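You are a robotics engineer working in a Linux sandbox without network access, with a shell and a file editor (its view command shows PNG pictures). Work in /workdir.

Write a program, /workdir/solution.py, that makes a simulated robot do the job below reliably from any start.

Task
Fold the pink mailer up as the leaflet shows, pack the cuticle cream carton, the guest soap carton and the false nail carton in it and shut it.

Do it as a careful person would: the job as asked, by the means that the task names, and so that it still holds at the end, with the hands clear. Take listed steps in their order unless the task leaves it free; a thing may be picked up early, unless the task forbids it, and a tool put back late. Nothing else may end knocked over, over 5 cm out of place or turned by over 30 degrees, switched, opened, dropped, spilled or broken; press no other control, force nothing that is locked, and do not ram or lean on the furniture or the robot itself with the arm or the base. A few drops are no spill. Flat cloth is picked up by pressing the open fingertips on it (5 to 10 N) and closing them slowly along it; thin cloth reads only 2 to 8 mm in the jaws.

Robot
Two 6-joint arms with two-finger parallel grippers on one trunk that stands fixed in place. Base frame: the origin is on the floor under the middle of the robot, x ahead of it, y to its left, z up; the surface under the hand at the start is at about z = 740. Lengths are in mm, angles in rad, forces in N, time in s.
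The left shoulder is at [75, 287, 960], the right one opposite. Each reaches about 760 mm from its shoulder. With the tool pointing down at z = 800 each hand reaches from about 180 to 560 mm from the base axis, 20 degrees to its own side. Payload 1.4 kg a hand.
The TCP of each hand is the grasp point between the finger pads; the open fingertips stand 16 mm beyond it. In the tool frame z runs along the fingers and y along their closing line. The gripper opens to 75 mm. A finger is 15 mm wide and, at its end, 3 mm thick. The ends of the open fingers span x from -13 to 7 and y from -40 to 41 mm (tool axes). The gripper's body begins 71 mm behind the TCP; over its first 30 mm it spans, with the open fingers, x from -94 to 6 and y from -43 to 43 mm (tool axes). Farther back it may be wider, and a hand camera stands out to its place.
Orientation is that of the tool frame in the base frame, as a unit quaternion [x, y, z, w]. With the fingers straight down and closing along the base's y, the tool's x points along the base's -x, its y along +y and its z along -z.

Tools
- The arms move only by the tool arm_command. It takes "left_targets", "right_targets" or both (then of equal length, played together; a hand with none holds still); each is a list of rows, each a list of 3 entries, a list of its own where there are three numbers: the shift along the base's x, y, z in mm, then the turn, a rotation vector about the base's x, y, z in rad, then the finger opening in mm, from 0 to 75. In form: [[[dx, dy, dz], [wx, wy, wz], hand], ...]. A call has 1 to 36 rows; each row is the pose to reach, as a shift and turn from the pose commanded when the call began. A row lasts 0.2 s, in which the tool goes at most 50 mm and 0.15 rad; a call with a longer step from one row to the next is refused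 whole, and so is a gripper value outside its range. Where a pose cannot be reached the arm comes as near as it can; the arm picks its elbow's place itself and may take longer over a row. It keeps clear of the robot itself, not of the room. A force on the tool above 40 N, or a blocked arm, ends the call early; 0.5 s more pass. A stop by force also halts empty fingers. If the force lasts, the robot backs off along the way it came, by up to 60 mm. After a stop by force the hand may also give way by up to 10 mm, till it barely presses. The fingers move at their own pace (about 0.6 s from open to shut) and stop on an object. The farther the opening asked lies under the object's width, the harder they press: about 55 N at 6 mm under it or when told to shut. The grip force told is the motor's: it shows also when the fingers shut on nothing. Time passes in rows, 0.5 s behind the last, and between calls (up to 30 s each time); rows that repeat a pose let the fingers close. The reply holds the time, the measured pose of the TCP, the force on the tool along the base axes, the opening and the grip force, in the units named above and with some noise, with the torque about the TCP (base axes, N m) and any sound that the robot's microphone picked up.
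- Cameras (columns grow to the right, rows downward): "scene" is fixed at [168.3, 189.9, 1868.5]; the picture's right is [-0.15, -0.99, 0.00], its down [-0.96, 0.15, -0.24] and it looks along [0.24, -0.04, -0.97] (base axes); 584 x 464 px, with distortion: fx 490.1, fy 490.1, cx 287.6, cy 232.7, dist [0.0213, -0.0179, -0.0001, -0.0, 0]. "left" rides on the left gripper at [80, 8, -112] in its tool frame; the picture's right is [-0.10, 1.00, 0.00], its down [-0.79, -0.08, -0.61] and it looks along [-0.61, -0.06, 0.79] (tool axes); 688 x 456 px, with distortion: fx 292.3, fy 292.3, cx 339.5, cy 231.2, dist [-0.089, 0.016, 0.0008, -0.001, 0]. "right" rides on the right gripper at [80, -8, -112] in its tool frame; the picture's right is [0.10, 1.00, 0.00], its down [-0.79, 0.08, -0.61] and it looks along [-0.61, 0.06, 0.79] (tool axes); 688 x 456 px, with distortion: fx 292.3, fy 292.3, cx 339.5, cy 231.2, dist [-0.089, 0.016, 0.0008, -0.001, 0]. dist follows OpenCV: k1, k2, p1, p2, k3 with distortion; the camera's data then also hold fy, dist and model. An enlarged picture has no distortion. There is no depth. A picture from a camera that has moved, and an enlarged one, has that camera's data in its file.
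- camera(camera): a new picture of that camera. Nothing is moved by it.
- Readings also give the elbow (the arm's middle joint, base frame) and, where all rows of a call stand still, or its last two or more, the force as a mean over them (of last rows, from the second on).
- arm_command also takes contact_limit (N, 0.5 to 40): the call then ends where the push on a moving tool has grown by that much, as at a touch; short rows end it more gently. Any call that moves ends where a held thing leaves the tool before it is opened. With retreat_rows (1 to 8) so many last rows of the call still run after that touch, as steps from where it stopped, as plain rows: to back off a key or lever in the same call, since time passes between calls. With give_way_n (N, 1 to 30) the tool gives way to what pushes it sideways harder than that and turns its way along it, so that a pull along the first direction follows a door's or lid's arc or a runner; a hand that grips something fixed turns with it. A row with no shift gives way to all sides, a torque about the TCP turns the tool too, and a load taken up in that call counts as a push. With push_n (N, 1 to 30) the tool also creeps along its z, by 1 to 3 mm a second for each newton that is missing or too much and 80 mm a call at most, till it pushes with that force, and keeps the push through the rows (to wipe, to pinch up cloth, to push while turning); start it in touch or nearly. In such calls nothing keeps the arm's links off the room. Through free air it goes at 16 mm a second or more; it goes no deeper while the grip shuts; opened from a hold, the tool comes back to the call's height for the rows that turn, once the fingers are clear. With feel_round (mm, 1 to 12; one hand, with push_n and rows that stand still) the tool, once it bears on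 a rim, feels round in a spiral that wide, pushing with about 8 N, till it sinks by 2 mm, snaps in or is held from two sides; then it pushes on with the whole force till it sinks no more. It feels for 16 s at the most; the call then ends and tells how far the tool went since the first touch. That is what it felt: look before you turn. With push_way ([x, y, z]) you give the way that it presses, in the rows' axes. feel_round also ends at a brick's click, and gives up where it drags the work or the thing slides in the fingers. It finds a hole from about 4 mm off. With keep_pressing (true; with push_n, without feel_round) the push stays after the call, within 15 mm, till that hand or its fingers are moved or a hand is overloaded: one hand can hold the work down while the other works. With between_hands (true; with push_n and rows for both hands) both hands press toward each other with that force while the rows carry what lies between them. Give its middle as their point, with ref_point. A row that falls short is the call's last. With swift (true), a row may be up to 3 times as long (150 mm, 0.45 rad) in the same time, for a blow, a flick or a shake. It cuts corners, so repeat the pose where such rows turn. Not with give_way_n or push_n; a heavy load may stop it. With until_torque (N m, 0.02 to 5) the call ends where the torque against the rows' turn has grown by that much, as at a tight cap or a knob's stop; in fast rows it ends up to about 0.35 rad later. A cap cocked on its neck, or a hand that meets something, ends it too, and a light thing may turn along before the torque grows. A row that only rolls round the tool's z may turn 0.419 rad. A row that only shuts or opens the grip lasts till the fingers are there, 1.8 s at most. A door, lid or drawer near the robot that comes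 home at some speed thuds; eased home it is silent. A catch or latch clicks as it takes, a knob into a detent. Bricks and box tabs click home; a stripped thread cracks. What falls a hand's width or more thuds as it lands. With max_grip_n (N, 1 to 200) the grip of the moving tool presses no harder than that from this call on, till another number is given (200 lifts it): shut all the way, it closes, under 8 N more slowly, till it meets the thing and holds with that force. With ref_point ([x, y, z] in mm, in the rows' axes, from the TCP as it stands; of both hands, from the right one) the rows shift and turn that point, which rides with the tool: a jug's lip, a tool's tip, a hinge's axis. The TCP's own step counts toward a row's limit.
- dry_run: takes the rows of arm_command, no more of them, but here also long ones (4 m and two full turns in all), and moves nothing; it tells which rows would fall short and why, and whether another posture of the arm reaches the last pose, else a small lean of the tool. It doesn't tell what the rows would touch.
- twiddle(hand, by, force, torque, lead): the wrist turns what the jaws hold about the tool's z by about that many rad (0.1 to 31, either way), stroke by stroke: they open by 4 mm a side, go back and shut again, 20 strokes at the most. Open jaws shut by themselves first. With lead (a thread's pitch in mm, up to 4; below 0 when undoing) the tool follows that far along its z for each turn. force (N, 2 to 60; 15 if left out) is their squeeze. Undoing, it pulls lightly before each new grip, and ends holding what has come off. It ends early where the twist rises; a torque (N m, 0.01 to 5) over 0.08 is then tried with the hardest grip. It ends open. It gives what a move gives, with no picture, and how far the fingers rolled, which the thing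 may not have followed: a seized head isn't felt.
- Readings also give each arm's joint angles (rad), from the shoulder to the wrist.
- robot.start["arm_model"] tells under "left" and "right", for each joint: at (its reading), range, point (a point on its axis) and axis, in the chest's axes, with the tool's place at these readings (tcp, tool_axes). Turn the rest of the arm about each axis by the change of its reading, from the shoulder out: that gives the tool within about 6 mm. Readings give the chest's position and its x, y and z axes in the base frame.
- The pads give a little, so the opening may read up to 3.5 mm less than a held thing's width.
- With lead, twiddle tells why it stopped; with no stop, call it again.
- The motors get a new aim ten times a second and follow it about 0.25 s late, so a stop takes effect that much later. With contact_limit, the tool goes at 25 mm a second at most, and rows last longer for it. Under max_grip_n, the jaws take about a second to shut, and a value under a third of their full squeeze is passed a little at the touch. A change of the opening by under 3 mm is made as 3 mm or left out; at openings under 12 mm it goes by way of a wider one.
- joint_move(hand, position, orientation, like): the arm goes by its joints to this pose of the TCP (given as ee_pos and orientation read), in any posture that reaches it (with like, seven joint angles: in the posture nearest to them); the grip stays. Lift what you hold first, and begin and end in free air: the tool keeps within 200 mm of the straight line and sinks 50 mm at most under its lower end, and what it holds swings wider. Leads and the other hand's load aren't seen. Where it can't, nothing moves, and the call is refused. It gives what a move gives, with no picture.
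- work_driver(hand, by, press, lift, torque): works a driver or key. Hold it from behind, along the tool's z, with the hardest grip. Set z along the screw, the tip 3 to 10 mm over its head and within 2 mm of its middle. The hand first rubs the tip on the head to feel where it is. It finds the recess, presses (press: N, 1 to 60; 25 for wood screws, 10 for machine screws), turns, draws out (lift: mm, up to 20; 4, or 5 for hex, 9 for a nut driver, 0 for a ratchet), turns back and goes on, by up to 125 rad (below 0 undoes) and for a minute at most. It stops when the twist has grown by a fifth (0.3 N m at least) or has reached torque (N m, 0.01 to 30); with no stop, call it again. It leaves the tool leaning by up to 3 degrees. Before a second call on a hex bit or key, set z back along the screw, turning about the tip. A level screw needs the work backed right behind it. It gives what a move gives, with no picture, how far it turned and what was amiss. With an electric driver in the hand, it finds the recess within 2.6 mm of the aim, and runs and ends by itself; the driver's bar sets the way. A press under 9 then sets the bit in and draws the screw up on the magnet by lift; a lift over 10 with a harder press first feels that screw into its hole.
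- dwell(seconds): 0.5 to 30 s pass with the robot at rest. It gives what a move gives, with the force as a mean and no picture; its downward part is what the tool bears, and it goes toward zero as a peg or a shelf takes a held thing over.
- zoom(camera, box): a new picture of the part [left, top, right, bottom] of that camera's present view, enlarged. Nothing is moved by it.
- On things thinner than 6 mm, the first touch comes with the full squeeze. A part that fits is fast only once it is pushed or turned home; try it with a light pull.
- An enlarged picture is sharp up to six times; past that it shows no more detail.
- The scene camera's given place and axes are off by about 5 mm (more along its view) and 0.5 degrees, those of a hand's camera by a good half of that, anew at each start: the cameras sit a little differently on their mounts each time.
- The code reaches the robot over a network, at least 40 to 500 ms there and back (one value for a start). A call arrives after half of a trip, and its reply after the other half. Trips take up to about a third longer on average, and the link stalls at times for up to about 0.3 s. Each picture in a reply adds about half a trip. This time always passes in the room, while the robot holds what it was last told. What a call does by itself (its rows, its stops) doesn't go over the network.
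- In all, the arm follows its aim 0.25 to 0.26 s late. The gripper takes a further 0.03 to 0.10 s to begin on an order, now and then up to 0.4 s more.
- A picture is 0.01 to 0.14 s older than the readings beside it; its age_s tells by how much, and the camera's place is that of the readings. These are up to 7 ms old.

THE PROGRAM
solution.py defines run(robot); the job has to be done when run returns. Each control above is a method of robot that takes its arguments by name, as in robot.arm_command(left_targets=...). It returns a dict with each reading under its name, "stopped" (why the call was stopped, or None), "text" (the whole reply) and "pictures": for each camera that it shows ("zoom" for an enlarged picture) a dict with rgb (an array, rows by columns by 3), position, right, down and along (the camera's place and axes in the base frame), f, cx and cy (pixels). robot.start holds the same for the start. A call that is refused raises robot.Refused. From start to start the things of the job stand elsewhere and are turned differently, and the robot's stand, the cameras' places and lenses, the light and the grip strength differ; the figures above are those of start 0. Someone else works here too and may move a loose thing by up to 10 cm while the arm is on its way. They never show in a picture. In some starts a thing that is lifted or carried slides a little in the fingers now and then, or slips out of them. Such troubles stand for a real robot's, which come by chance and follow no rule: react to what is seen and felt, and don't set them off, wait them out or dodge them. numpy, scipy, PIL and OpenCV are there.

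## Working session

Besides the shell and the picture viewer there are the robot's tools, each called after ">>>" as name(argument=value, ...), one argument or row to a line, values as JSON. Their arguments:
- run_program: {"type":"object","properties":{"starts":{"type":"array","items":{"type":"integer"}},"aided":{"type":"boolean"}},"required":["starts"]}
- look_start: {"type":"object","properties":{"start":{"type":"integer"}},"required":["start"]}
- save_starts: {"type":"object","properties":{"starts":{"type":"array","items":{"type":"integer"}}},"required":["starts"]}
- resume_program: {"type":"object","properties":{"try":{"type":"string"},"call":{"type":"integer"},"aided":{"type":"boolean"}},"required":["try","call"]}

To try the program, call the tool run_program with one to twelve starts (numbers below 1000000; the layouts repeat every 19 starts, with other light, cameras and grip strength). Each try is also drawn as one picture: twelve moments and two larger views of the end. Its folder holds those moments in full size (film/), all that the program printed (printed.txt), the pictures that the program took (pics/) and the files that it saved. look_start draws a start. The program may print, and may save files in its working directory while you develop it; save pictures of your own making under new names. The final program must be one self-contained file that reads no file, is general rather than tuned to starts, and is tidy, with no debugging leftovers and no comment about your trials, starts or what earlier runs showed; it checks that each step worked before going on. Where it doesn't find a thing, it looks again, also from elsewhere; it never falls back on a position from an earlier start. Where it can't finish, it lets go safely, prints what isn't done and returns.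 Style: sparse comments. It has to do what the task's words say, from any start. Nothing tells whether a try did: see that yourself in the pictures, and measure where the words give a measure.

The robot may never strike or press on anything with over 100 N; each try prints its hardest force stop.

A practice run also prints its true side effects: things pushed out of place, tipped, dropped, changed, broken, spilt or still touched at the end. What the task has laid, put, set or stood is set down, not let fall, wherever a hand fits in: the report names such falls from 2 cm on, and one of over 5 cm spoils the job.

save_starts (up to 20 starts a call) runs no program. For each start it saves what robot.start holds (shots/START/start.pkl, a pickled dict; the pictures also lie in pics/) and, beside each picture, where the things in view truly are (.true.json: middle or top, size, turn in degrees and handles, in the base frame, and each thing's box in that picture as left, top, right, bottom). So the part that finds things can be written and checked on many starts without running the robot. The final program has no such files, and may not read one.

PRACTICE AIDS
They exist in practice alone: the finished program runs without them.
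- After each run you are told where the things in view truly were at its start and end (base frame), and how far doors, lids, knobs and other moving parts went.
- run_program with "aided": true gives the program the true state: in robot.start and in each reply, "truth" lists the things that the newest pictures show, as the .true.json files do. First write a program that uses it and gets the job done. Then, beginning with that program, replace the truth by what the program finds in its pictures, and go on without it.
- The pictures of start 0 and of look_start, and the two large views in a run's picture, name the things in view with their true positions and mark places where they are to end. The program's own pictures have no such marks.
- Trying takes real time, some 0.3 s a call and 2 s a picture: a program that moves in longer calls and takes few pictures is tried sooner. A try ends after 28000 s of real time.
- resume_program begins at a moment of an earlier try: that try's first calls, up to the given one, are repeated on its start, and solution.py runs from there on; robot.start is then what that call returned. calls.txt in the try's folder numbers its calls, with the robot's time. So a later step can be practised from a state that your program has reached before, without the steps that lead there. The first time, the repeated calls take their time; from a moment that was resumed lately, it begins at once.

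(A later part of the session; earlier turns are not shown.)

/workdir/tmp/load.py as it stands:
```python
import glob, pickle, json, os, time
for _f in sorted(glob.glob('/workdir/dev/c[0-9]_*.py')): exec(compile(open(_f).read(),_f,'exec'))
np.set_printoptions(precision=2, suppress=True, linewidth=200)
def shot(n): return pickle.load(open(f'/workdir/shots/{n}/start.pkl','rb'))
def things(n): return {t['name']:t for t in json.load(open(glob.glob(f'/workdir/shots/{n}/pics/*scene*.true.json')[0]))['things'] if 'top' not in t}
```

```bash
cd /workdir; W=220 python3 dev/sum.py 096; cat dev/lg.sh dev/tr.sh dev/mk.sh
```

```text
096_start1 t=2046 shut lid=91 flap=88 wingL=94 wingR=89 innerL=86 innerR=85 g(32,1,12) o(-17,-39,11) p(-3,32,19)t13 peel_frontx2 right_backx2 lock_side_1x2 peel_side_-1x2 raise_side_-1x2 lock_side_-1x2 pack_0x2 fold_wing_-1x2 REJ 6 clicks 2
     [405] settle<approach left hand out of reach: row 1 (row 1: joint 4 at its end (1 is at the shoulder); short by 4.0 mm and 0.017 rad)
     [405] PRINT Trying again: left hand out of reach: row 1 (row 1: joint 4 at its end (1 is at the shoulder); short by 4.0 mm and 0.017 rad).
     [517] roll_side<lock_side stopped in row 4 (left hand): the held thing left the tool; the comman
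     [518] take_up<roll_side stopped in row 9 (right hand): the force on the tool passed its limit 
     [518] PRINT Trying again: stopped in row 9 (right hand): the force on the tool passed its limit at 42 N 
     [784] roll_side<lock_side stopped in row 4 (right hand): the held thing left the tool; the comma
     [788] seat_side<lock_side stopped in row 2 (left hand): the force on the tool passed its limit a
     [789] take_up<seat_side left hand out of reach: row 6 (row 6: the arm would meet the robot's body; short by 5.0 mm and 0.017 rad)
     [789] PRINT Trying again: left hand out of reach: row 6 (row 6: the arm would meet the robot's body; short by 5.0 mm and 0.017 rad).
     [856] PRINT Trying again: the mailer cannot be made out.
     [975] PRINT Trying again: the mailer cannot be made out.
096_start8 t=1419 right_back lid=-9 flap=65 wingL=2 wingR=0 innerL=-0 innerR=0 peel_frontx6 tuck_ear_1_backx2 tuck_ear_1_frontx2 right_backx7 REJ 23 clicks 0
     [158] peel<peel_front stopped in row 6 (left hand): the force on the tool passed its limit a
     [158] PRINT Trying again: stopped in row 6 (left hand): the force on the tool passed its limit at 40 N 
     [404] overbend<force_front stopped in row 2 (left hand): the force on the tool passed its limit a
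     [436] settle<approach left hand out of reach: row 1 (row 1: joint 4 at its end (1 is at the shoulder); short by 6.0 mm and 0.017 rad)
     [436] PRINT Trying again: left hand out of reach: row 1 (row 1: joint 4 at its end (1 is at the shoulder); short by 6.0 mm and 0.017 rad).
     [526] go<approach left hand out of reach: row 7 (row 7: the arm would meet the robot's body; short by 4.0 mm and 0.052 rad)
     [526] PRINT Trying again: left hand out of reach: row 7 (row 7: the arm would meet the robot's body; short by 4.0 mm and 0.052 rad).
     [527] back_out<clear left hand out of reach: row 1 (row 1: the arm would meet the robot's body; short by 8.0 mm and 0.07 rad)
     [621] PRINT Trying again: the mailer cannot be made out.
     [660] PRINT Trying again: the mailer cannot be made out.
     [697] PRINT Trying again: the mailer cannot be made out.
     [735] PRINT Trying again: the mailer cannot be made out.
     [773] PRINT Trying again: the mailer cannot be made out.
     [809] PRINT Trying again: the mailer cannot be made out.
     [822] PRINT Stopped: right back has failed six times. Not done: folding the left side; folding the right side; packing the cuticle cream carton; packing the guest soap carton; packing the false nail carton; folding the w
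096_start19 t=1483 shut lid=91 flap=88 wingL=96 wingR=89 innerL=86 innerR=85 g(36,3,12) o(-5,-42,11) p(-4,33,11) right_backx1 lock_side_1x2 REJ 0 clicks 2
     [387] roll_side<lock_side stopped in row 4 (left hand): the held thing left the tool; the comman
     [388] take_up<roll_side stopped in row 9 (right hand): the force on the tool passed its limit 
     [388] PRINT Trying again: stopped in row 9 (right hand): the force on the tool passed its limit at 43 N 
     [593] roll_side<lock_side stopped in row 4 (right hand): the held thing left the tool; the comma
     [802] go<survey left hand out of reach: row 25 (row 25: the arm would meet the other arm; short by 5.0 mm and 0.122 rad)
096_start29 t=1808 shut lid=92 flap=88 wingL=93 wingR=91 innerL=86 innerR=85 g(35,1,12) o(-4,-47,11) p(-7,31,11) right_backx1 lock_side_1x3 raise_side_-1x2 shutx4 REJ 0 clicks 2
     [404] roll_side<lock_side stopped in row 4 (left hand): the held thing left the tool; the comman
     [405] take_up<roll_side stopped in row 9 (right hand): the force on the tool passed its limit 
     [405] PRINT Trying again: stopped in row 9 (right hand): the force on the tool passed its limit at 51 N 
     [453] roll_side<lock_side stopped in row 4 (left hand): the held thing left the tool; the comman
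     [457] seat_side<lock_side stopped in row 1 (right hand): the force on the tool passed its limit 
     [458] take_up<seat_side stopped in row 9 (right hand): the force on the tool passed its limit 
     [458] PRINT Trying again: stopped in row 9 (right hand): the force on the tool passed its limit at 43 N 
     [695] roll_side<lock_side stopped in row 4 (right hand): the held thing left the tool; the comma
     [1031] track<shut stopped in row 2 (right hand): the held thing left the tool; the comma
     [1034] track<shut stopped in row 2 (right hand): the held thing left the tool; the comma
     [1061] pinch<carry stopped in row 5 (left hand): the force on the tool passed its limit a
     [1061] PRINT Trying again: stopped in row 5 (left hand): the force on the tool passed its limit at 56 N 
     [1062] back_out<clear stopped in row 3 (left hand): the force on the tool passed its limit a
096_start31 t=1668 shut lid=80 flap=98 wingL=95 wingR=89 innerL=86 innerR=85 g(29,-2,12) o(-3,-36,11) p(-6,37,11) peel_frontx2 right_backx1 lock_side_1x2 REJ 4 clicks 2
     [444] roll_side<lock_side stopped in row 4 (left hand): the held thing left the tool; the comman
     [445] take_up<roll_side stopped in row 9 (right hand): the force on the tool passed its limit 
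     [445] PRINT Trying again: stopped in row 9 (right hand): the force on the tool passed its limit at 45 N 
     [657] roll_side<lock_side stopped in row 4 (right hand): the held thing left the tool; the comma
096_start32 t=1554 shut lid=91 flap=88 wingL=93 wingR=89 innerL=86 innerR=85 g(34,2,12) o(-6,-44,11) p(-6,34,11) right_frontx1 right_backx1 tuck_ear_-1_frontx2 peel_side_-1x2 raise_side_-1x2 REJ 0 clicks 2
     [562] seat_side<lock_side stopped in row 7 (left hand): the force on the tool passed its limit a
     [563] take_up<seat_side stopped in row 9 (right hand): the force on the tool passed its limit 
     [594] carry<steady stopped in row 3 (left hand): the force on the tool passed its limit a
     [594] PRINT Trying again: stopped in row 3 (left hand): the force on the tool passed its limit at 41 N 
     [785] roll_side<lock_side stopped in row 4 (right hand): the held thing left the tool; the comma
096_start33 t=152 measure lid=-0 wingL=0 wingR=0 innerL=-0 innerR=-0 measurex7 REJ 0 clicks 0
     [12] PRINT Trying again: the cuticle cream carton cannot be found.
     [26] PRINT Trying again: the cuticle cream carton cannot be found.
     [39] PRINT Trying again: the cuticle cream carton cannot be found.
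     [52] PRINT Trying again: the cuticle cream carton cannot be found.
     [65] PRINT Trying again: the cuticle cream carton cannot be found.
     [78] PRINT Trying again: the cuticle cream carton cannot be found.
     [80] PRINT Stopped: measure has failed six times. Not done: measuring the mailer; standing up the back wall; standing up the front wall; folding the left side; folding the right side; packing the cuticle cream carton; pa
096_start34 t=1393 shut lid=91 flap=88 wingL=93 wingR=89 innerL=86 innerR=85 g(37,3,12) o(-4,-45,11) p(-3,30,11) right_backx1 lock_side_1x2 REJ 0 clicks 2
     [424] roll_side<lock_side stopped in row 4 (left hand): the held thing left the tool; the comman
     [425] take_up<roll_side stopped in row 9 (right hand): the force on the tool passed its limit 
     [425] PRINT Trying again: stopped in row 9 (right hand): the force on the tool passed its limit at 43 N 
096_start36 t=1893 shut lid=91 flap=88 wingL=95 wingR=90 innerL=86 innerR=85 g(35,3,12) o(-4,-41,11) p(-5,30,11) peel_frontx2 right_backx1 lock_side_1x3 raise_side_-1x2 REJ 0 clicks 2
     [363] go<survey left hand out of reach: row 3 (row 3: joint 4 at its end (1 is at the shoulder); short by 8.0 mm and 0.0 rad)
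     [574] roll_side<lock_side stopped in row 4 (left hand): the held thing left the tool; the comman
     [575] take_up<roll_side stopped in row 9 (right hand): the force on the tool passed its limit 
     [575] PRINT Trying again: stopped in row 9 (right hand): the force on the tool passed its limit at 46 N 
     [617] roll_side<lock_side stopped in row 4 (left hand): the held thing left the tool; the comman
     [618] take_up<roll_side stopped in row 9 (right hand): the force on the tool passed its limit 
     [618] PRINT Trying again: stopped in row 9 (right hand): the force on the tool passed its limit at 43 N 
     [1046] go<survey left hand out of reach: row 27 (row 27: the arm would meet the other arm; short by 3.0 mm and 0.07 rad)
096_start37 t=838 tuck_ear_1_front lid=-0 flap=4 wingL=4 wingR=-0 innerL=1 innerR=0 peel_frontx2 tuck_ear_1_backx3 tuck_ear_1_frontx7 REJ 16 clicks 0
     [390] go<approach stopped in row 9 (left hand): the held thing left the tool; the comman
     [395] PRINT Trying again: the mailer cannot be made out.
     [415] PRINT Trying again: the left hand cannot reach [557. 8. 823.].
     [425] PRINT Trying again: the left hand cannot reach [559. 9. 823.].
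     [435] PRINT Trying again: the left hand cannot reach [559. 9. 823.].
     [445] PRINT Trying again: the left hand cannot reach [559. 9. 823.].
     [455] PRINT Trying again: the left hand cannot reach [559. 8. 823.].
     [465] PRINT Trying again: the left hand cannot reach [559. 9. 823.].
     [475] PRINT Trying again: the left hand cannot reach [559. 9. 823.].
     [485] PRINT Stopped: tuck ear has failed six times. Not done: folding the left side; folding the right side; packing the cuticle cream carton; packing the guest soap carton; packing the false nail carton; folding the win
#!/bin/bash
# lg.sh run from [to] : log without unremarkable observations
awk -F'[][]' -v a=$2 -v b=${3:-99999} '$2>=a&&$2<=b' /workdir/runs/$1/log.txt | grep -Ev 'obs [lrs+]+ 0\.[5-9].*\)\s*$' | sed -E 's/ +/ /g; s/ [0-9.]+s \[[^]]*\]//; s/ cpu=.*//; s/; the commanded.*//; s/\(the readings.*//' | cut -c1-${W:-160}
#!/bin/bash
# tr.sh run from to
d=$(ls -d /workdir/runs/$1 | head -1); awk -F'[][]' -v a=$2 -v b=$3 '$2>=a&&$2<=b' $d/trace.txt | tr -s ' ' | sed 's/\[ /[/g; s/ \]/]/g; s/ want \[-\?0. -\?0. -\?0.\]//; s/\. / /g; s/\.\]/]/g' | cut -c1-150
#!/bin/bash
# mk.sh [-o] [-s stop_regex] [-r run_prefix call] | mk.sh final
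cd /workdir
if [ "$1" = final ]; then cat dev/c[0-9]_*.py > solution.py; python3 -m py_compile solution.py; exit; fi
O=False; S=; R=; P=
while [ -n "$1" ]; do case $1 in
 -o) O=True; shift;; -p) P=$2; shift 2;; -s) S=$2; shift 2;;
 -r) R=$(ls -d /workdir/runs/$2*/ck/$(printf %04d $3)_* | head -1); echo $R; shift 3;; esac; done
cat dev/c[0-9]_*.py dev/dev.py > solution.py
echo "OVERRIDE, STOP, RESUME, PROBE = $O, '$S', '$R', '$P'" >> solution.py
python3 -m py_compile solution.py
```

```bash
cd /workdir; cat dev/dev.py; bash dev/tr.sh 096_start19 378 392; bash dev/tr.sh 096_start19 588 600
```

```text
# ---------------- dev layer ----------------
import pickle as _pk, builtins as _b, time as _time, os as _os, traceback as _tb, sys as _sys
np.set_printoptions(precision=1, suppress=True, linewidth=200)
_log, _trace = open('log.txt', 'w'), open('trace.txt', 'w')
_S = dict(count=0, job=None, t=0, share=0)
TRUTH = {}
SHORT = {'front wall': 'front', 'back wall': 'back', 'lid': 'lid', 'tuck flap': 'flap'}
for _s, _T in (('left', 'L'), ('right', 'R')):
    SHORT.update({_s + ' front ear': 'fear' + _T, _s + ' back ear': 'bear' + _T, _s + ' lid wing': 'wing' + _T,
                  _s + ' outer wall': 'outer' + _T, _s + ' wall top': 'top' + _T, _s + ' inner wall': 'inner' + _T})


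def say(*a):
    _b.print(f"[{_S['count']}]", *a, file=_log, flush=True)


def print(*a):
    say('PRINT', *a)
    _b.print(*a)


def _wrap(cls, name):
    def deco(f):
        old = getattr(cls, name)
        def new(self, *a, **k):
            return f(old, self, *a, **k)
        new.__name__ = name
        setattr(cls, name, new)
    return deco


@_wrap(Arms, 'call')
def _(old, self, control, **kw):
    r = old(self, control, **kw)
    _S['count'] += 1
    _S['t'] = r.get('time_s', _S['t'])
    if control in ('camera', 'zoom'):
        _os.makedirs('im', exist_ok=True)
        p = dict(r['pictures']['zoom' if control == 'zoom' else kw['camera']])
        p['rgb'] = cv2.imencode('.png', p['rgb'])[1]
        _pk.dump(p, open(f"im/{_S['count']}.pkl", 'wb'))
    for t in r.get('truth') or []:
        if 'top' not in t:
            n = t['name'].replace('pink mailer ', '')
            TRUTH[SHORT.get(n, n)] = (_S['count'], t)
    w = _S['job']
    if w and control == 'arm_command':
        f, names = _sys._getframe(), []
        while f:
            if f.f_code.co_name not in ('_', 'new', 'move', 'swing', 'call') and len(names) < 2:
                names.append(f.f_code.co_name)
            f = f.f_back
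        for a in self.both:
            if a.name + '_targets' in kw:
                n, Z = a.now(), rz(w.place[2])
                heard = [l for l in r['text'].split('\n') if 'heard' in l]
                _b.print(f"[{_S['count']}]", '<'.join(names), a.name[0],  'tip', w.local(n.tip), 'err', (n.tip - a.goal.tip) @ Z,
                         'want', a.goal.force @ Z, 'F', a.felt @ Z, 'g', a.opening, r['stopped'] or '', *heard, file=_trace, flush=True)
                if 'out of reach' in r['text'] and not r['stopped']:
                    say('  ', '<'.join(names), *[l[:330] for l in r['text'].split('\n') if 'out of reach' in l])
                if heard or r['stopped']:
                    say('  ', '<'.join(names), (r['stopped'] or '')[:70], *heard)
    return r


@_wrap(World, 'view')
def _(old, self, *a, **k):
    v = old(self, *a, **k)
    v.count = _S['count']
    return v


@_wrap(World, 'fit')
def _(old, self, *a):
    p, f = old(self, *a)
    _S['share'], _S['fits'] = f.sum() / (p.sum() + 10), _S.get('fits', 0) + 1
    _S['lost'] = [n for n, i in BLANK.index.items() if f[i] < 0.35 * p[i] - 2 and self.spread(n)]
    return p, f


def _arms(w):
    return {a.name: {k: vars(v) if k == 'goal' else [vars(p) for p in v] if k == 'trail' else v
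                     for k, v in vars(a).items() if k not in ('chain', 'error')} for a in w.arms.both}


def _state(w):
    return dict(count=_S['count'], x=w.x.copy(), C=w.C.copy(), seen=w.seen.copy(), jitter=w.jitter.copy(), arms=_arms(w),
                pinching=(w.left.pinching, w.right.pinching), cartons=[dict(vars(c)) for c in w.cartons], truth=dict(TRUTH),
                clicks=w.arms.clicks, tries={(k[0].__name__, *k[1:]): v for k, v in w.tries.items()},
                rest={k: v for k, v in vars(w).items() if k not in (
                    'x', 'C', 'seen', 'jitter', 'arms', 'left', 'right', 'cartons', 'tries', 'overview', 'place', 'angles')})


def _restore(w, s):
    w.x[:], w.C, w.seen, w.jitter, w.arms.clicks = s['x'], s['C'].copy(), s['seen'].copy(), s['jitter'], s['clicks']
    for a in w.arms.both:
        vars(a).update(s['arms'][a.name])
        a.goal, a.trail = Pose(**a.goal), [Pose(**p) for p in a.trail]
    w.left.pinching, w.right.pinching = s['pinching']
    for c, v in zip(w.cartons, s['cartons']):
        vars(c).update(v)
    w.tries = {(getattr(w, k[0]), *k[1:]): v for k, v in s['tries'].items() if hasattr(w, k[0])}
    vars(w).update(s['rest'])
    TRUTH.update(s['truth'])
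    _S['count'] = s['count']


def _compare(w, since, fix=False):
    out = []
    if 'pink mailer' in TRUTH and TRUTH['pink mailer'][0] >= since:
        m = TRUTH['pink mailer'][1]
        d = np.r_[w.place[:2] - m['centre'][:2], wrap(w.place[2] - m['yaw'] - 90)]
        out.append(f"d({d[0]:.0f},{d[1]:.0f},{d[2]:.1f})" + (f" TILT{m['tilt']}" if m['tilt'] > 1 else ''))
    for n in list(BLANK.index)[1:]:
        est, sd = w[n], w.spread(n)
        true = TRUTH[n][1]['now'] if n in TRUTH and TRUTH[n][0] >= since else None
        shown = _S.setdefault('shown', {})
        off = true is not None and abs(true - est) > 3
        if off or abs(est - shown.get(n, 0)) > 2.5:
            shown[n] = est
            out.append(f"{n}={est:.0f}~{sd:.0f}" + ('' if true is None else f"/{true:.0f}") + ('!' if off else ''))
        if fix and true is not None and abs(true - est) > 6 and sd:
            w.angles[BLANK.index[n]] = w.seen[3 + BLANK.index[n]] = true
            out[-1] += 'FIX'
    return ' '.join(out)


@_wrap(World, 'observe')
def _(old, self, views, *a, **k):
    _os.makedirs('obs', exist_ok=True)
    state = _state(self)
    state.update(views=[(v.camera, v.count) for v in views], args=(a, k))
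    t0, _S['fits'] = _time.process_time(), 0
    ok = old(self, views, *a, **k)
    state['after'] = self.x.copy()
    _pk.dump(state, open(f"obs/{_S['count']:04d}_{len(_os.listdir('obs'))}.pkl", 'wb'))
    say('  obs', '+'.join(v.camera[0] for v in views), f"{_S['share']:.2f}", '' if ok else 'REJECTED', f"{_time.process_time() - t0:.1f}s",
        self.place.round(), _compare(self, views[0].count, OVERRIDE and ok))
    _S['t2'] = _S.get('t2', 0) + (_S['fits'] > 1)
    return ok


for _name in ('locate', 'follow'):
    @_wrap(Carton, _name)
    def _(old, self, view, *a, **k):
        ok = old(self, view, *a, **k)
        true = TRUTH.get(self.name, (0, None))
        d = ''
        if ok and true[0] >= view.count:
            d = f"d{self.p - true[1]['centre']} {wrap(2 * (bearing(self.R[:, 0]) - true[1]['yaw'])) / 2:.0f} tilt {true[1]['tilt']}"
        say('  ', old.__name__, self.colour, view.camera, ok, d)
        return ok


for _name in ('drag', 'swivel', 'carry'):
    @_wrap(Bench, _name)
    def _(old, self, *a):
        if old.__name__ != 'carry' or self.off(a[0], 12, 4):
            say('  ', old.__name__, *(np.round(v) for v in a))
        return old(self, *a)


@_wrap(Job, 'advance')
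def _(old, self):
    _, choice, *arguments = self.steps[0]
    action = getattr(self, choice)(*arguments)
    if action:
        name = '_'.join([action[0].__name__, *map(str, action[1:])])
        _os.makedirs('ck', exist_ok=True)
        _pk.dump(_state(self), open(f"ck/{_S['count']:04d}_{name}.pkl", 'wb'))
        say('==', name, f"t={_S['t']:.0f} cpu={_time.process_time():.0f}")
        if STOP and re.match(STOP, name):
            raise SystemExit
    return old(self)


@_wrap(Hand, 'move')
def _(old, self, *poses, **k):
    caller = _sys._getframe(2).f_code.co_name
    if not (PROBE and re.match(PROBE, caller)):
        return old(self, *poses, **k)
    n = 4 if len(poses) > 7 else 1
    n = len(poses) if poses[0] is poses[-1] else n
    for i in range(0, len(poses), n):
        old(self, *poses[i:i + n], **k)
        count = _S['count']
        self.arms.call('camera', camera=self.name)
        self.arms.call('camera', camera='scene')
        side = 'L' if self.name == 'left' else 'R'
        names = ['outer' + side, 'top' + side, 'inner' + side, 'fear' + side, 'bear' + side, 'wing' + side, 'front', 'back', 'lid', 'flap']
        say('  probe', caller, self.now().tip.round(), self.arm.felt.round(), self.arm.opening,
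            *(f"{n[:2]}{TRUTH[n][1]['now']:.0f}" for n in names if n in TRUTH and TRUTH[n][0] > count))


class _Resumed:
    def __init__(self, robot, start):
        self._r, self.start = robot, start

    def __getattr__(self, name):
        return getattr(self._r, name)


def run(robot):
    if RESUME:
        robot = _Resumed(robot, _pk.load(open(_os.path.dirname(RESUME) + '/../start.pkl', 'rb')))
    _pk.dump(dict(robot.start), open('start.pkl', 'wb'))
    job = _S['job'] = Job(robot)
    try:
        if RESUME:
            steps = job.steps
            _restore(job, _pk.load(open(RESUME, 'rb')))
            job.steps = steps[-len(job.steps):]
            job.tries = {}
            while job.steps:
                job.advance()
        else:
            job.work()
    except Failed as trouble:
        print(f'Stopped: {trouble}. Not done: {"; ".join(step[0] for step in job.steps)}.')
    except SystemExit:
        return
    except Exception:
        say(_tb.format_exc())
        raise
    job.clear()
    say('END', f"t={_S['t']:.0f} cpu={_time.process_time():.0f}")
[380] approach<roll_side l tip [-17.3 194.4 83.3] err [0.7 0.7 0.6] F [0.2 -2 -0.7] g 30.3 
[381] settle<approach l tip [-17.6 193.7 83.3] err [0.4 0.1 0.6] F [1.3 4.5 -1.4] g 30.3 
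[382] roll_side<lock_side l tip [-18.8 159.4 60.4] err [-0.8 -1.3 -0.3] F [-0.1 2.6 -0.9] g 30.3 
[383] settle<roll_side l tip [-17.3 160.5 61] err [0.7 -0.2 0.3] F [-0.8 -1.6 0] g 30.3 
[384] roll_side<lock_side l tip [-18.4 84.2 85.9] err [-0.4 -0.8 0.2] want [0 -1.8 -0.3] F [-1.6 6.2 -1.1] g 30.3 
[385] roll_side<lock_side l tip [-17.2 70 76.6] err [0.8 -0.6 -0] want [0 -3.5 -5] F [0.1 6.1 5.2] g 26.9 
[386] roll_side<lock_side l tip [-16.6 62.9 56.7] err [1.4 -1 -1.1] want [0 -2.5 -5.5] F [2.9 3.3 2.1] g 27.2 
[387] roll_side<lock_side l tip [-15.2 65.2 40.2] err [2.8 -0.8 2.6] want [0 -4 -3] F [0.1 0.3 0.9] g 23.8 stopped in row 4 (left hand): the held thin
[388] take_up<roll_side r tip [-15.8 -45.9 13.3] err [-0.4 5.7 6.6] want [0 0 -27] F [0.2 -4.8 13.6] g 0.3 stopped in row 9 (right hand): the force on
[389] back_out<clear l tip [-16.6 195.1 83.5] err [1 1.3 0.8] F [-1.2 -4.9 1.5] g 29.6 
[390] go<park l tip [-235.2 277.3 188.8] err [-0.7 -1.4 -1.2] F [1.1 5.1 0.7] g 74.5 
[391] back_out<clear r tip [-19.7 -66 36.2] err [-4 -10.6 -15.4] F [0.5 0.3 -1.3] g 0.0 
[392] go<park r tip [130.9 -678.1 189.7] err [-0.3 -2.7 -0.3] F [3 -2.6 0.4] g 75.1 
[588] settle<roll_side r tip [-11 -163 58.2] err [1 -0.1 0] F [-0.6 -0.4 1.7] g 29.9 
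[589] settle<roll_side r tip [-10.9 -163.1 58.1] err [1.1 -0.1 -0.1] F [-1.4 -0.3 2.3] g 29.9 
[590] roll_side<lock_side r tip [-11.6 -83.2 87.8] err [0.4 1.4 2.3] want [0 1.8 -0.3] F [-2.8 -3.2 1.5] g 29.9 
[591] roll_side<lock_side r tip [-12.3 -68.9 75.9] err [-0.3 1.7 -0.8] want [-0 3.5 -5] F [2.6 -1.5 0.2] g 28.9 
[592] roll_side<lock_side r tip [-11.6 -60.4 56.8] err [0.4 3.5 -0.9] want [0 2.5 -5.5] F [-2.5 -2.5 2.5] g 28.6 
[593] roll_side<lock_side r tip [-9.7 -62.5 42.8] err [2.3 3.4 5.3] want [-0 4 -3] F [0.2 1.6 2.4] g 24.8 stopped in row 4 (right hand): the held thin
[594] take_up<roll_side l tip [-29.7 85.9 29.5] err [-1.9 -0.7 -2.3] want [0 0 -20] F [-1.2 0.3 24.4] g 8.8 
[595] roll_side<lock_side r tip [-11.1 -60.6 40.8] err [0.9 5.3 3.3] want [-0 4 -3] F [-3.7 -6.7 5.9] g 24.8 
[596] roll_side<lock_side r tip [-10.6 -69.3 36.4] err [1.4 6 7.6] want [-0 6 -2] F [-0.8 -3 15.7] g 17.7 
[597] seat_side<lock_side r tip [-10.6 -74.9 19.3] err [1.4 5.1 2.3] F [0.5 0.2 3] g 28.9 
[598] settle<seat_side r tip [-10.8 -75.5 17.1] err [1.2 4.5 0.1] F [0.9 0.4 1.5] g 28.6 
[599] settle<seat_side r tip [-11.1 -77 15.8] err [0.9 3 -1.2] F [0.5 1.3 1.8] g 28.6 
[600] settle<seat_side r tip [-10.4 -78 15.9] err [1.6 2 -1.1] F [0.4 0.6 1.7] g 28.6 
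```

```bash
cd /workdir; ls runs/096_start19 runs/096_start19/ck | head -60; sed -n 385,390p runs/096_start19/calls.txt | cut -c1-400; cat dev/c4_room.py
```

```text
runs/096_start19:
calls.txt
ck
film
film.png
im
log.txt
obs
pics
printed.txt
solution.py
start.pkl
trace.txt

runs/096_start19/ck:
0001_measure.pkl
0101_peel_front.pkl
0124_tip_floor.pkl
0162_swing_back.pkl
0192_force_back.pkl
0212_force_front.pkl
0232_tuck_ear_1_back.pkl
0281_tuck_ear_1_front.pkl
0312_right_back.pkl
0330_peel_side_1.pkl
0350_raise_side_1.pkl
0375_lock_side_1.pkl
0400_lock_side_1.pkl
0454_tuck_ear_-1_front.pkl
0499_tuck_ear_-1_back.pkl
0532_peel_side_-1.pkl
0554_raise_side_-1.pkl
0578_lock_side_-1.pkl
0618_pack_0.pkl
0663_pack_1.pkl
0687_pack_2.pkl
0716_fold_wing_-1.pkl
0753_fold_flap.pkl
0769_fold_wing_1.pkl
0807_shut.pkl
385 641.0 s arm_command
386 643.4 s arm_command
387 645.5 s arm_command
388 648.1 s arm_command
389 654.2 s arm_command
390 660.0 s arm_command
def spheres(arm, q, grip, load=False):
    """Centres and radii of balls that stand for a hand, its camera and its forearm."""
    balls = [(x, s * (grip / 2 + 1.5 + 0.2 * d), 18 - d, 1.5 + 0.2 * d)
             for d in range(0, 63, 9) for s in (1, -1)
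             for x in np.linspace(5 - 0.2 * d, 6 + 0.2 * d - np.interp(d, (0, 17, 35, 53, 62), (10, 27, 42, 69, 98)),
                                  2 + d // 20)]
    balls += [(x, y, z, 8) for x in np.linspace(-87, -1, 6) for y in np.linspace(-45, 45, 6) for z in (-78, -94)]
    balls += [(-44, 0, z, 35) for z in (-110, -140, -170)]
    balls += [(81, 0, -118, 34), (40, 0, -137, 18), (10, 0, -137, 18)]
    if load:
        balls += [(x, 0, 10 + x * 0.45, 22) for x in (-28, 0, 28)]
    balls = np.array(balls)
    p, R = arm.true(q)
    joints = arm.chain.fk(q)[2]
    links = np.r_[np.linspace(joints[2], joints[3], 6), joints[4:5]]
    return np.r_[p + balls[:, :3] @ R.T, links], np.r_[balls[:, 3], [40] * 5, 54, 47]


class Room:
    """Finds ways for a hand past the mailer, the table with the cartons, the trunk and the other arm."""

    MARGIN = vec(16, 25, 10, 18)

    def __init__(self, hand, load=False):
        self.bench, self.arm, self.load = hand.bench, hand.arm, load
        self.frames = self.bench.frames()
        other = hand.other.arm
        self.other = spheres(other, other.q, other.opening)
        self.cartons = [carton.p[:2] for carton in self.bench.cartons if carton.p is not None]

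    def gaps(self, q, grip):
        points, radii = spheres(self.arm, q, grip, self.load)
        R, t = self.frames
        flat = (points - t[:, None]) @ R
        mailer = np.hypot(np.maximum(BLANK.beside(flat), 0), flat[..., 2]).min(0)
        ground = TABLE + np.interp(cdist(points[:, :2], self.cartons).min(1), (50, 110), (23, 0)) if self.cartons else TABLE
        trunk = np.max([points[:, 0] - 168, points[:, 2] - 865, abs(points[:, 1]) - 260], axis=0)
        other = (cdist(points, self.other[0]) - self.other[1]).min(1)
        return (np.array([mailer, points[:, 2] - ground, trunk, other]) - radii).min(1)

    def stations(self, pose):
        away = heading(bearing(pose.tip - self.bench.point(X * 30)))
        side = Y * np.sign(self.arm.chain.foot[1])
        front = -heading(self.bench.place[2])
        for shift in (UP * 45, pose.R[:, 2] * -60, UP * 100, UP * 170, away * 50 + UP * 20, away * 100 + UP * 60,
                      away * 170 + UP * 90, side * 90 + UP * 70, side * 180 + UP * 90, side * 260 + UP * 120,
                      front * 50 + UP * 80, front * 60 + side * 110 + UP * 110):
            yield self.arm.leaned(pose.but(shift, force=(0, 0, 0)))

    def way(self, goal):
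        """The shortest clear chain of even joint moves to the goal."""
        arm = self.arm
        if not arm.reaches(goal, slack=0.01):
            raise Failed(f'the {arm.name} hand cannot reach {goal.tip.round()}')
        ends = [arm.goal, goal]
        home = Pose(arm.chain.foot * (1, 1.3, 0) + (280, 0, TABLE + 170), aimed())
        poses = ends + [pose.but(grip=goal.grip, finger=goal.finger, squeeze=goal.squeeze)
                        for pose in (*self.stations(arm.goal), *self.stations(goal), home) if arm.reaches(pose)]
        joints = np.array([arm.joints(pose) for pose in poses])
        length = norm((joints[:, None] - joints) * (2, 2, 2, 1, 1, 0.5)) + 0.1
        at_ends = [(pose.tcp, self.gaps(q, pose.grip) - 2) for pose, q in zip(ends, joints)]

        def clear(i, j, margin):
            for share in np.random.default_rng(0).permutation(np.linspace(0, 1, int(length[i, j] * 14) + 3)):
                q = joints[i] + share * (joints[j] - joints[i])
                tcp = arm.true(q)[0]
                need = np.min([margin] + [gaps + 0.15 * norm(tcp - p) for p, gaps in at_ends], axis=0)
                if (self.gaps(q, poses[i].grip + share * (poses[j].grip - poses[i].grip)) < need).any():
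                    return False
            return True

        for margin in (self.MARGIN, self.MARGIN / 3):
            queue, done = [(0, 0, [0])], set()
            while queue:
                _, cost, way = heapq.heappop(queue)
                last = way[-1]
                if last in done or last and not clear(way[-2], last, margin):
                    continue
                if last == 1:
                    return [poses[i] for i in way[1:]]
                done.add(last)
                for i in set(range(len(poses))) - done:
                    heapq.heappush(queue, (cost + length[last, i] + length[i, 1], cost + length[last, i], way + [i]))
        raise Failed(f'the {arm.name} hand finds no clear way')
```

```bash
cd /workdir; bash dev/tr.sh 096_start1 783 792; echo; bash dev/tr.sh 096_start29 452 459; echo; bash dev/tr.sh 096_start32 555 566;  bash dev/tr.sh 096_start32 584 596; grep -h "left the tool" runs/096_start19/trace.txt | head -1 | cut -c100-; grep -h "passed its limit" runs/096_start32/trace.txt | cut -c100-
```

```text
[783] roll_side<lock_side r tip [-11.6 -59.3 58.7] err [0.4 4.6 1] want [-0 2.5 -5.5] F [-2.2 -3.8 3.2] g 28.6 
[784] roll_side<lock_side r tip [-9 -62.8 43.3] err [3 3.1 5.7] want [-0 4 -3] F [0.5 0.6 1.6] g 23.9 stopped in row 4 (right hand): the held thing le
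[785] take_up<roll_side l tip [-29 84.7 28.4] err [-4 -0.1 -2.9] want [0 0 -20] F [-4 1.6 37.5] g 8.8 
[786] roll_side<lock_side r tip [-10.7 -60.4 41.9] err [1.3 5.5 4.3] want [-0 4 -3] F [-4 -7.6 6.2] g 24.1 
[787] roll_side<lock_side r tip [-10.9 -69.2 37.8] err [1.1 6.1 9] want [-0 6 -2] F [-0.8 -3.4 16.5] g 17.3 
[788] seat_side<lock_side r tip [-9.2 -74.2 37.5] err [2.8 5.8 20.5] F [1.4 0.3 0.5] g 25.0 stopped in row 2 (left hand): the force on the tool passed
[789] take_up<seat_side l tip [-27.9 84.1 28.7] err [-2.9 -0.7 -2.6] want [0 0 -20] F [-3.3 1.5 29.3] g 8.8 
[790] back_out<clear r tip [-13.2 -195.9 80.1] err [-1.4 -1.4 -1.9] F [2.4 0.7 -2.7] g 30.2 
[791] go<park r tip [-226.6 -608.6 190.7] err [-0.5 -0.3 0.7] F [-0.7 0.6 -2] g 75.1 
[792] free<clear l tip [-28.6 85.5 27] err [1.9 0.3 -0.1] F [-1.6 1.3 2.1] g 33.8 

[452] roll_side<lock_side l tip [-19.7 66 55.5] err [-1.7 1.8 -1.3] want [-0 -2.5 -5.5] F [0.7 4.3 1.9] g 26.9 
[453] roll_side<lock_side l tip [-17.7 68.7 39.1] err [0.3 2.8 1.5] want [-0 -4 -3] F [-0.2 0 1.6] g 23.7 stopped in row 4 (left hand): the held thing
[454] take_up<roll_side r tip [-15.4 -55.9 -4.5] err [0 -5.9 -10.6] want [0 0 -27] F [-2.8 -8.8 36.5] g 0.0 
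[455] roll_side<lock_side l tip [-16.7 68 37.4] err [1.3 2.1 -0.1] want [-0 -4 -3] F [-4.3 5.1 7.1] g 23.8 
[456] roll_side<lock_side l tip [-19.4 72.6 31.8] err [-1.4 -2.7 3] want [0 -6 -2] F [-6.6 3.7 28.8] g 18.6 
[457] seat_side<lock_side l tip [-16.3 79.3 29.5] err [1.7 -0.7 12.5] F [1.9 2.2 -0.6] g 24.8 stopped in row 1 (right hand): the force on the tool pas
[458] take_up<seat_side r tip [-14 -45 10.4] err [1.4 5 4.3] want [0 0 -27] F [0.2 -4.3 17] g 0.5 stopped in row 9 (right hand): the force on the tool
[459] back_out<clear l tip [-17.4 158.3 90.7] err [0.9 0.2 -0.1] F [0.9 4.1 -1.6] g 29.8 

[555] roll_side<lock_side l tip [-18.2 69.3 34.4] err [-0.2 -6 5.6] want [-0 -6 -2] F [-6.4 1.5 26.7] g 18.0 
[556] seat_side<lock_side l tip [-19.3 77.9 16.3] err [-1.3 -2.1 -0.7] F [0.2 -0.2 3.7] g 28.8 
[557] settle<seat_side l tip [-19.1 78.6 16.4] err [-1.1 -1.4 -0.6] F [-2.7 -3 1.2] g 28.8 
[558] settle<seat_side l tip [-18.7 78.8 16.5] err [-0.7 -1.2 -0.5] F [-3 -3 0.2] g 28.8 
[559] settle<seat_side l tip [-18.6 78.9 16.4] err [-0.6 -1.1 -0.6] F [-0.9 -0.6 1.3] g 28.8 
[560] seat_side<lock_side l tip [-19.2 85.4 17.4] err [-1.2 0.4 0.4] F [-2.1 -2 -0.5] g 8.6 
[561] seat_side<lock_side l tip [-22.2 86 13.6] err [-4.2 1 0.6] want [0 3 -24] F [-5.9 -4.7 34.7] g 8.6 
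[562] seat_side<lock_side l tip [-18.3 86.4 17.5] err [-0.3 1.4 7.5] want [0 3 -12.8] F [-6.3 -3 19] g 8.6 stopped in row 7 (left hand): the force on 
[563] take_up<seat_side r tip [-16.3 -45.6 13.5] err [-1 7.8 7] want [0 0 -27] F [0.3 -3.8 12.8] g 0.7 stopped in row 9 (right hand): the force on the
[564] seat_side<lock_side l tip [-20.1 85.3 16.2] err [-0.9 0 -0.3] F [-0 -0.6 0.8] g 29.5 
[565] seat_side<lock_side l tip [-8.8 74.4 82.5] err [-0.8 2.4 -1.5] F [0.1 -0.5 -0.1] g 0.0 
[566] seat_side<lock_side l tip [-10.7 72.3 71.9] err [-2.7 0.3 -1.1] F [-0.9 -0.2 1.6] g 0.0 
[584] pinch<carry l tip [-29.1 86.1 34.5] err [-2.1 1.1 0.5] F [0.6 0.8 1.7] g 33.8 
[585] settle<pinch l tip [-26.9 85.4 32.6] err [0.1 0.4 -1.4] F [-3.6 -2.5 1.1] g 33.8 
[586] settle<pinch l tip [-26.6 85.7 33.1] err [0.4 0.7 -0.9] F [0.3 -0.1 -2.7] g 33.8 
[587] settle<pinch l tip [-24.4 86.9 34.3] err [2.6 1.9 0.3] F [-0.6 0.2 -0.8] g 33.8 
[588] pinch<carry l tip [-25 86.5 34.5] err [2 1.5 0.5] F [0.6 1.1 0.3] g 9.0 
[589] carry<steady l tip [-20.8 89.4 47.8] err [4.2 3 1.2] F [0.7 -0.5 -2.9] g 9.0 
[590] carry<steady l tip [-24.5 85.1 48.8] err [0.6 -1.4 2.2] F [2.4 -0.7 -1.9] g 9.4 
[591] settle<carry l tip [-24.8 85.7 48.1] err [0.3 -0.8 1.5] F [-1.5 0.7 0.7] g 9.4 
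[592] settle<carry l tip [-24.9 86 47] err [0.1 -0.5 0.4] F [-3.1 0.8 5.7] g 9.4 
[593] carry<steady l tip [-27.7 88.1 42] err [-2.7 1.6 5.4] F [-7.5 3 38.7] g 9.4 
[594] carry<steady l tip [-22.6 85.2 46] err [2.4 -1.3 11.5] want [0 0 -20] F [-2.4 0.8 17] g 9.4 stopped in row 3 (left hand): the force on the tool 
[595] back_out<clear r tip [-396.4 -516 189.3] err [-0 0.2 -0.7] F [1.9 -1.8 0.4] g 74.9 
[596] free<clear l tip [-29.7 90 39] err [-4.4 3.3 -4.4] F [0.3 -0.4 -0.1] g 34.2 
0.3 0.9] g 23.8 stopped in row 4 (left hand): the held thing left the tool; the commanded pose is now the measured one
 [-6.3 -3.  19. ] g 8.6 stopped in row 7 (left hand): the force on the tool passed its limit at 40 N (the readings are from after the stop); the commanded pose is now the measured one
3 -3.8 12.8] g 0.7 stopped in row 9 (right hand): the force on the tool passed its limit at 50 N (the readings are from after the stop); the commanded pose is now the measured one
8 17. ] g 9.4 stopped in row 3 (left hand): the force on the tool passed its limit at 41 N (the readings are from after the stop); the commanded pose is now the measured one
```

```bash
cd /workdir; grep -h -A1 "left the tool" runs/095_start*/trace.txt | grep take_up | tr -s ' ' | cut -c1-150 | head -20; bash dev/lg.sh 096_start31 880 2000 | tail -40
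```

```text
[626] take_up<roll_side l tip [-25. 85.2 31.8] err [-3. 0.9 -1.4] want [ 0. 0. -20.] F [ 1.7 -0.7 11.9] g 9.0 
[435] take_up<roll_side r tip [-15.7 -49.9 8.7] err [-0.7 1.6 1.1] want [ 0. 0. -27.] F [-0.6 -5. 21.9] g 0.0 
[491] take_up<roll_side r tip [-15.9 -50.1 9. ] err [-1.1 1.7 1.7] want [ 0. 0. -27.] F [-0.7 -3.7 20.3] g 0.0 
[702] take_up<roll_side l tip [-23.4 84.6 33.6] err [ 1. -1. -0.2] want [ 0. 0. -20.] F [ 0.6 -0.1 16.4] g 9.1 
[399] take_up<roll_side r tip [-15.3 -53.6 7.8] err [-0. 1.1 0. ] want [ 0. 0. -27.] F [ 0.3 -1.5 20.8] g 0.0 
[888] obs l+s 0.60 d(-2,6,-0.2) lid=-3~1 wingL=90~9/96!
[891] obs l+s 0.74 d(-2,6,-0.1) wingL=96~2
[891] == shut t=1576
[935] obs r+s 0.80 d(-2,7,0.1) lid=90~3/80! flap=86~6/98!
[938] obs r+s 0.80 d(-3,7,0.1) lid=90~3/80! flap=86~4/98!
[941] obs r+s 0.88 d(-2,7,0.1) lid=90~3/80! flap=87~2/98!
[944] END t=1668
```

```bash
cd /workdir; bash dev/tr.sh 096_start31 905 934; python3 tmp/ob.py 096_start31 935 938 941
```

```text
[905] land<hold l tip [-3.1 88.4 66.4] err [0.3 4.3 -1.7] want [0 0 -22] F [0 -1.5 14.4] g 0.0 
[906] bear<hold l tip [-2.8 88.5 66.7] err [0.5 4.4 -0.2] want [0 0 -22] F [2.5 1.2 24.2] g 0.0 
[907] free<approach r tip [-50.2 -3.6 23.6] err [-0.3 0.5 1.7] F [0.6 1.7 -1.3] g 34.2 
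[908] leave<free r tip [-90.6 -0.3 76.2] err [-0.4 3.3 0.6] F [1.9 4.6 -0.6] g 34.2 
[909] go<approach r tip [34.7 -32.5 216.7] err [-0.7 -2.9 1.7] F [-4.6 -5.9 -2.8] g 31.3 
[912] approach<shut r tip [35.9 -31.3 218] err [0.5 -1.7 2.9] F [-4.1 -5 -2] g 31.3 
[913] settle<approach r tip [36.1 -30.9 217.4] err [0.7 -1.4 2.3] F [-2.9 -3.6 -0.3] g 31.3 
[914] settle<approach r tip [34.9 -30 214.9] err [-0.4 -0.5 -0.1] F [-2.7 -4.2 -0.7] g 31.3 
[915] shut<advance r tip [34.4 -10.2 185] err [-1 -0.2 -1.1] F [-4.8 -6.2 -1.5] g 31.3 
[916] track<shut r tip [26.5 -9.5 175] err [-0.9 0.5 -3] want [-0.3 0 -0.9] F [1 0.8 1.6] g 31.3 
[917] track<shut r tip [22.9 -9.7 168.3] err [-0.4 0.7 0.8] want [0.1 -0 -2] F [2.4 1.6 3.7] g 34.5 
[918] track<shut r tip [23.4 -10.6 157.2] err [0.7 0 2.1] want [1.1 -0 -2.8] F [-0 1 6.7] g 34.5 
[919] track<shut r tip [4.9 -9.7 145.1] err [-3.5 0.3 -1.3] want [-1 -0 -2.9] F [0.5 -0.2 3] g 29.0 
[920] track<shut r tip [-3.4 -9.9 137.8] err [-1.1 0.3 0.4] want [-0.5 -0 -3] F [0.6 1.9 5] g 29.9 
[921] track<shut r tip [-15.2 -9.9 127] err [-0.5 0.3 0.9] want [0.1 0 -3] F [0.7 2.2 6.4] g 29.9 
[922] track<shut r tip [-24.2 -10.7 111.8] err [1.1 -0.7 -1.5] want [0.6 -0 -2.9] F [0.6 1.3 5.9] g 30.7 
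[923] track<shut r tip [-33.5 -10.5 96.2] err [-0.1 -1 -3.1] want [1.1 -0 -2.8] F [-0.2 2.8 4.6] g 31.9 
[924] track<shut r tip [-36.7 -10.5 86.3] err [-0.3 -1.3 -2.5] want [1.5 0 -2.6] F [-3 -0.9 5.9] g 32.5 
[925] track<shut r tip [-39 -10.5 77.9] err [-0.5 -0.5 -3.2] want [1.7 -0 -2.5] F [-2.7 -2.6 5.5] g 33.3 
[926] track<shut r tip [-39.8 -10.5 71.9] err [0.4 -0.8 -2.9] want [1.9 -0 -2.5] F [-1.9 -0.9 5.3] g 34.2 
[927] shut<advance r tip [-7.5 -6.6 85.5] err [8.1 3.4 2] want [-0.7 -0 -2.9] F [-0.6 -3.8 1.5] g 51.9 
[928] shut<advance r tip [-11.7 -6.8 74.8] err [6.4 3.2 2.3] want [-0.1 0 -4] F [1.1 -2.2 11.2] g 51.9 
[929] shut<advance r tip [-11.1 -7.6 71.6] err [7.1 2.4 6] want [0.2 0 -10] F [-2.9 -8.4 24.2] g 51.6 
[930] leave<shut r tip [-9.2 -105.7 129.2] err [1.9 1.9 -2.4] F [1.2 3.1 0.1] g 51.9 
[931] leave<free l tip [0.9 89 112.5] err [3.7 1.4 0.7] F [0.2 0.3 -2.9] g 0.0 
[932] go<park l tip [-180.9 425.2 193.2] err [-0.2 -2.4 3.2] F [-1.9 -3.2 -0.9] g 75.1 
[933] go<survey r tip [-45.5 -99.3 122.7] err [-0.5 0.7 2.7] F [-0.4 -4.3 -0.4] g 0.0 
prior {'floor': '-0~0', 'front': '89~0', 'back': '90~0', 'lid': '90~4', 'flap': '90~11', 'fearL': '90~0', 'bearL': '90~0', 'wingL': '95~0', 'outerL': '90~0', 'topL': '94~0', 'innerL': '86~0', 'fearR': '90~0', 'bearR': '90~0', 'wingR': '89~0', 'outerR': '90~0', 'topR': '94~0', 'innerR': '86~0'}
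True [347.55 152.16  -7.89] d(-2,7,0.1) lid=90~3/80! flap=86~6/98!
prior {'floor': '-0~-0', 'front': '89~0', 'back': '90~0', 'lid': '90~3', 'flap': '86~6', 'fearL': '90~0', 'bearL': '90~0', 'wingL': '95~0', 'outerL': '90~0', 'topL': '94~0', 'innerL': '86~0', 'fearR': '90~0', 'bearR': '90~0', 'wingR': '89~0', 'outerR': '90~0', 'topR': '94~0', 'innerR': '86~0'}
True [347.45 151.84  -7.91] d(-3,7,0.1) lid=90~3/80! flap=86~4/98!
prior {'floor': '-0~-0', 'front': '89~0', 'back': '91~0', 'lid': '90~3', 'flap': '86~4', 'fearL': '90~0', 'bearL': '90~0', 'wingL': '95~0', 'outerL': '90~0', 'topL': '94~0', 'innerL': '86~0', 'fearR': '90~0', 'bearR': '90~0', 'wingR': '89~0', 'outerR': '90~0', 'topR': '94~0', 'innerR': '86~0'}
True [348.16 151.79  -7.94] d(-2,7,0.1) lid=90~3/80! flap=87~2/98!
```

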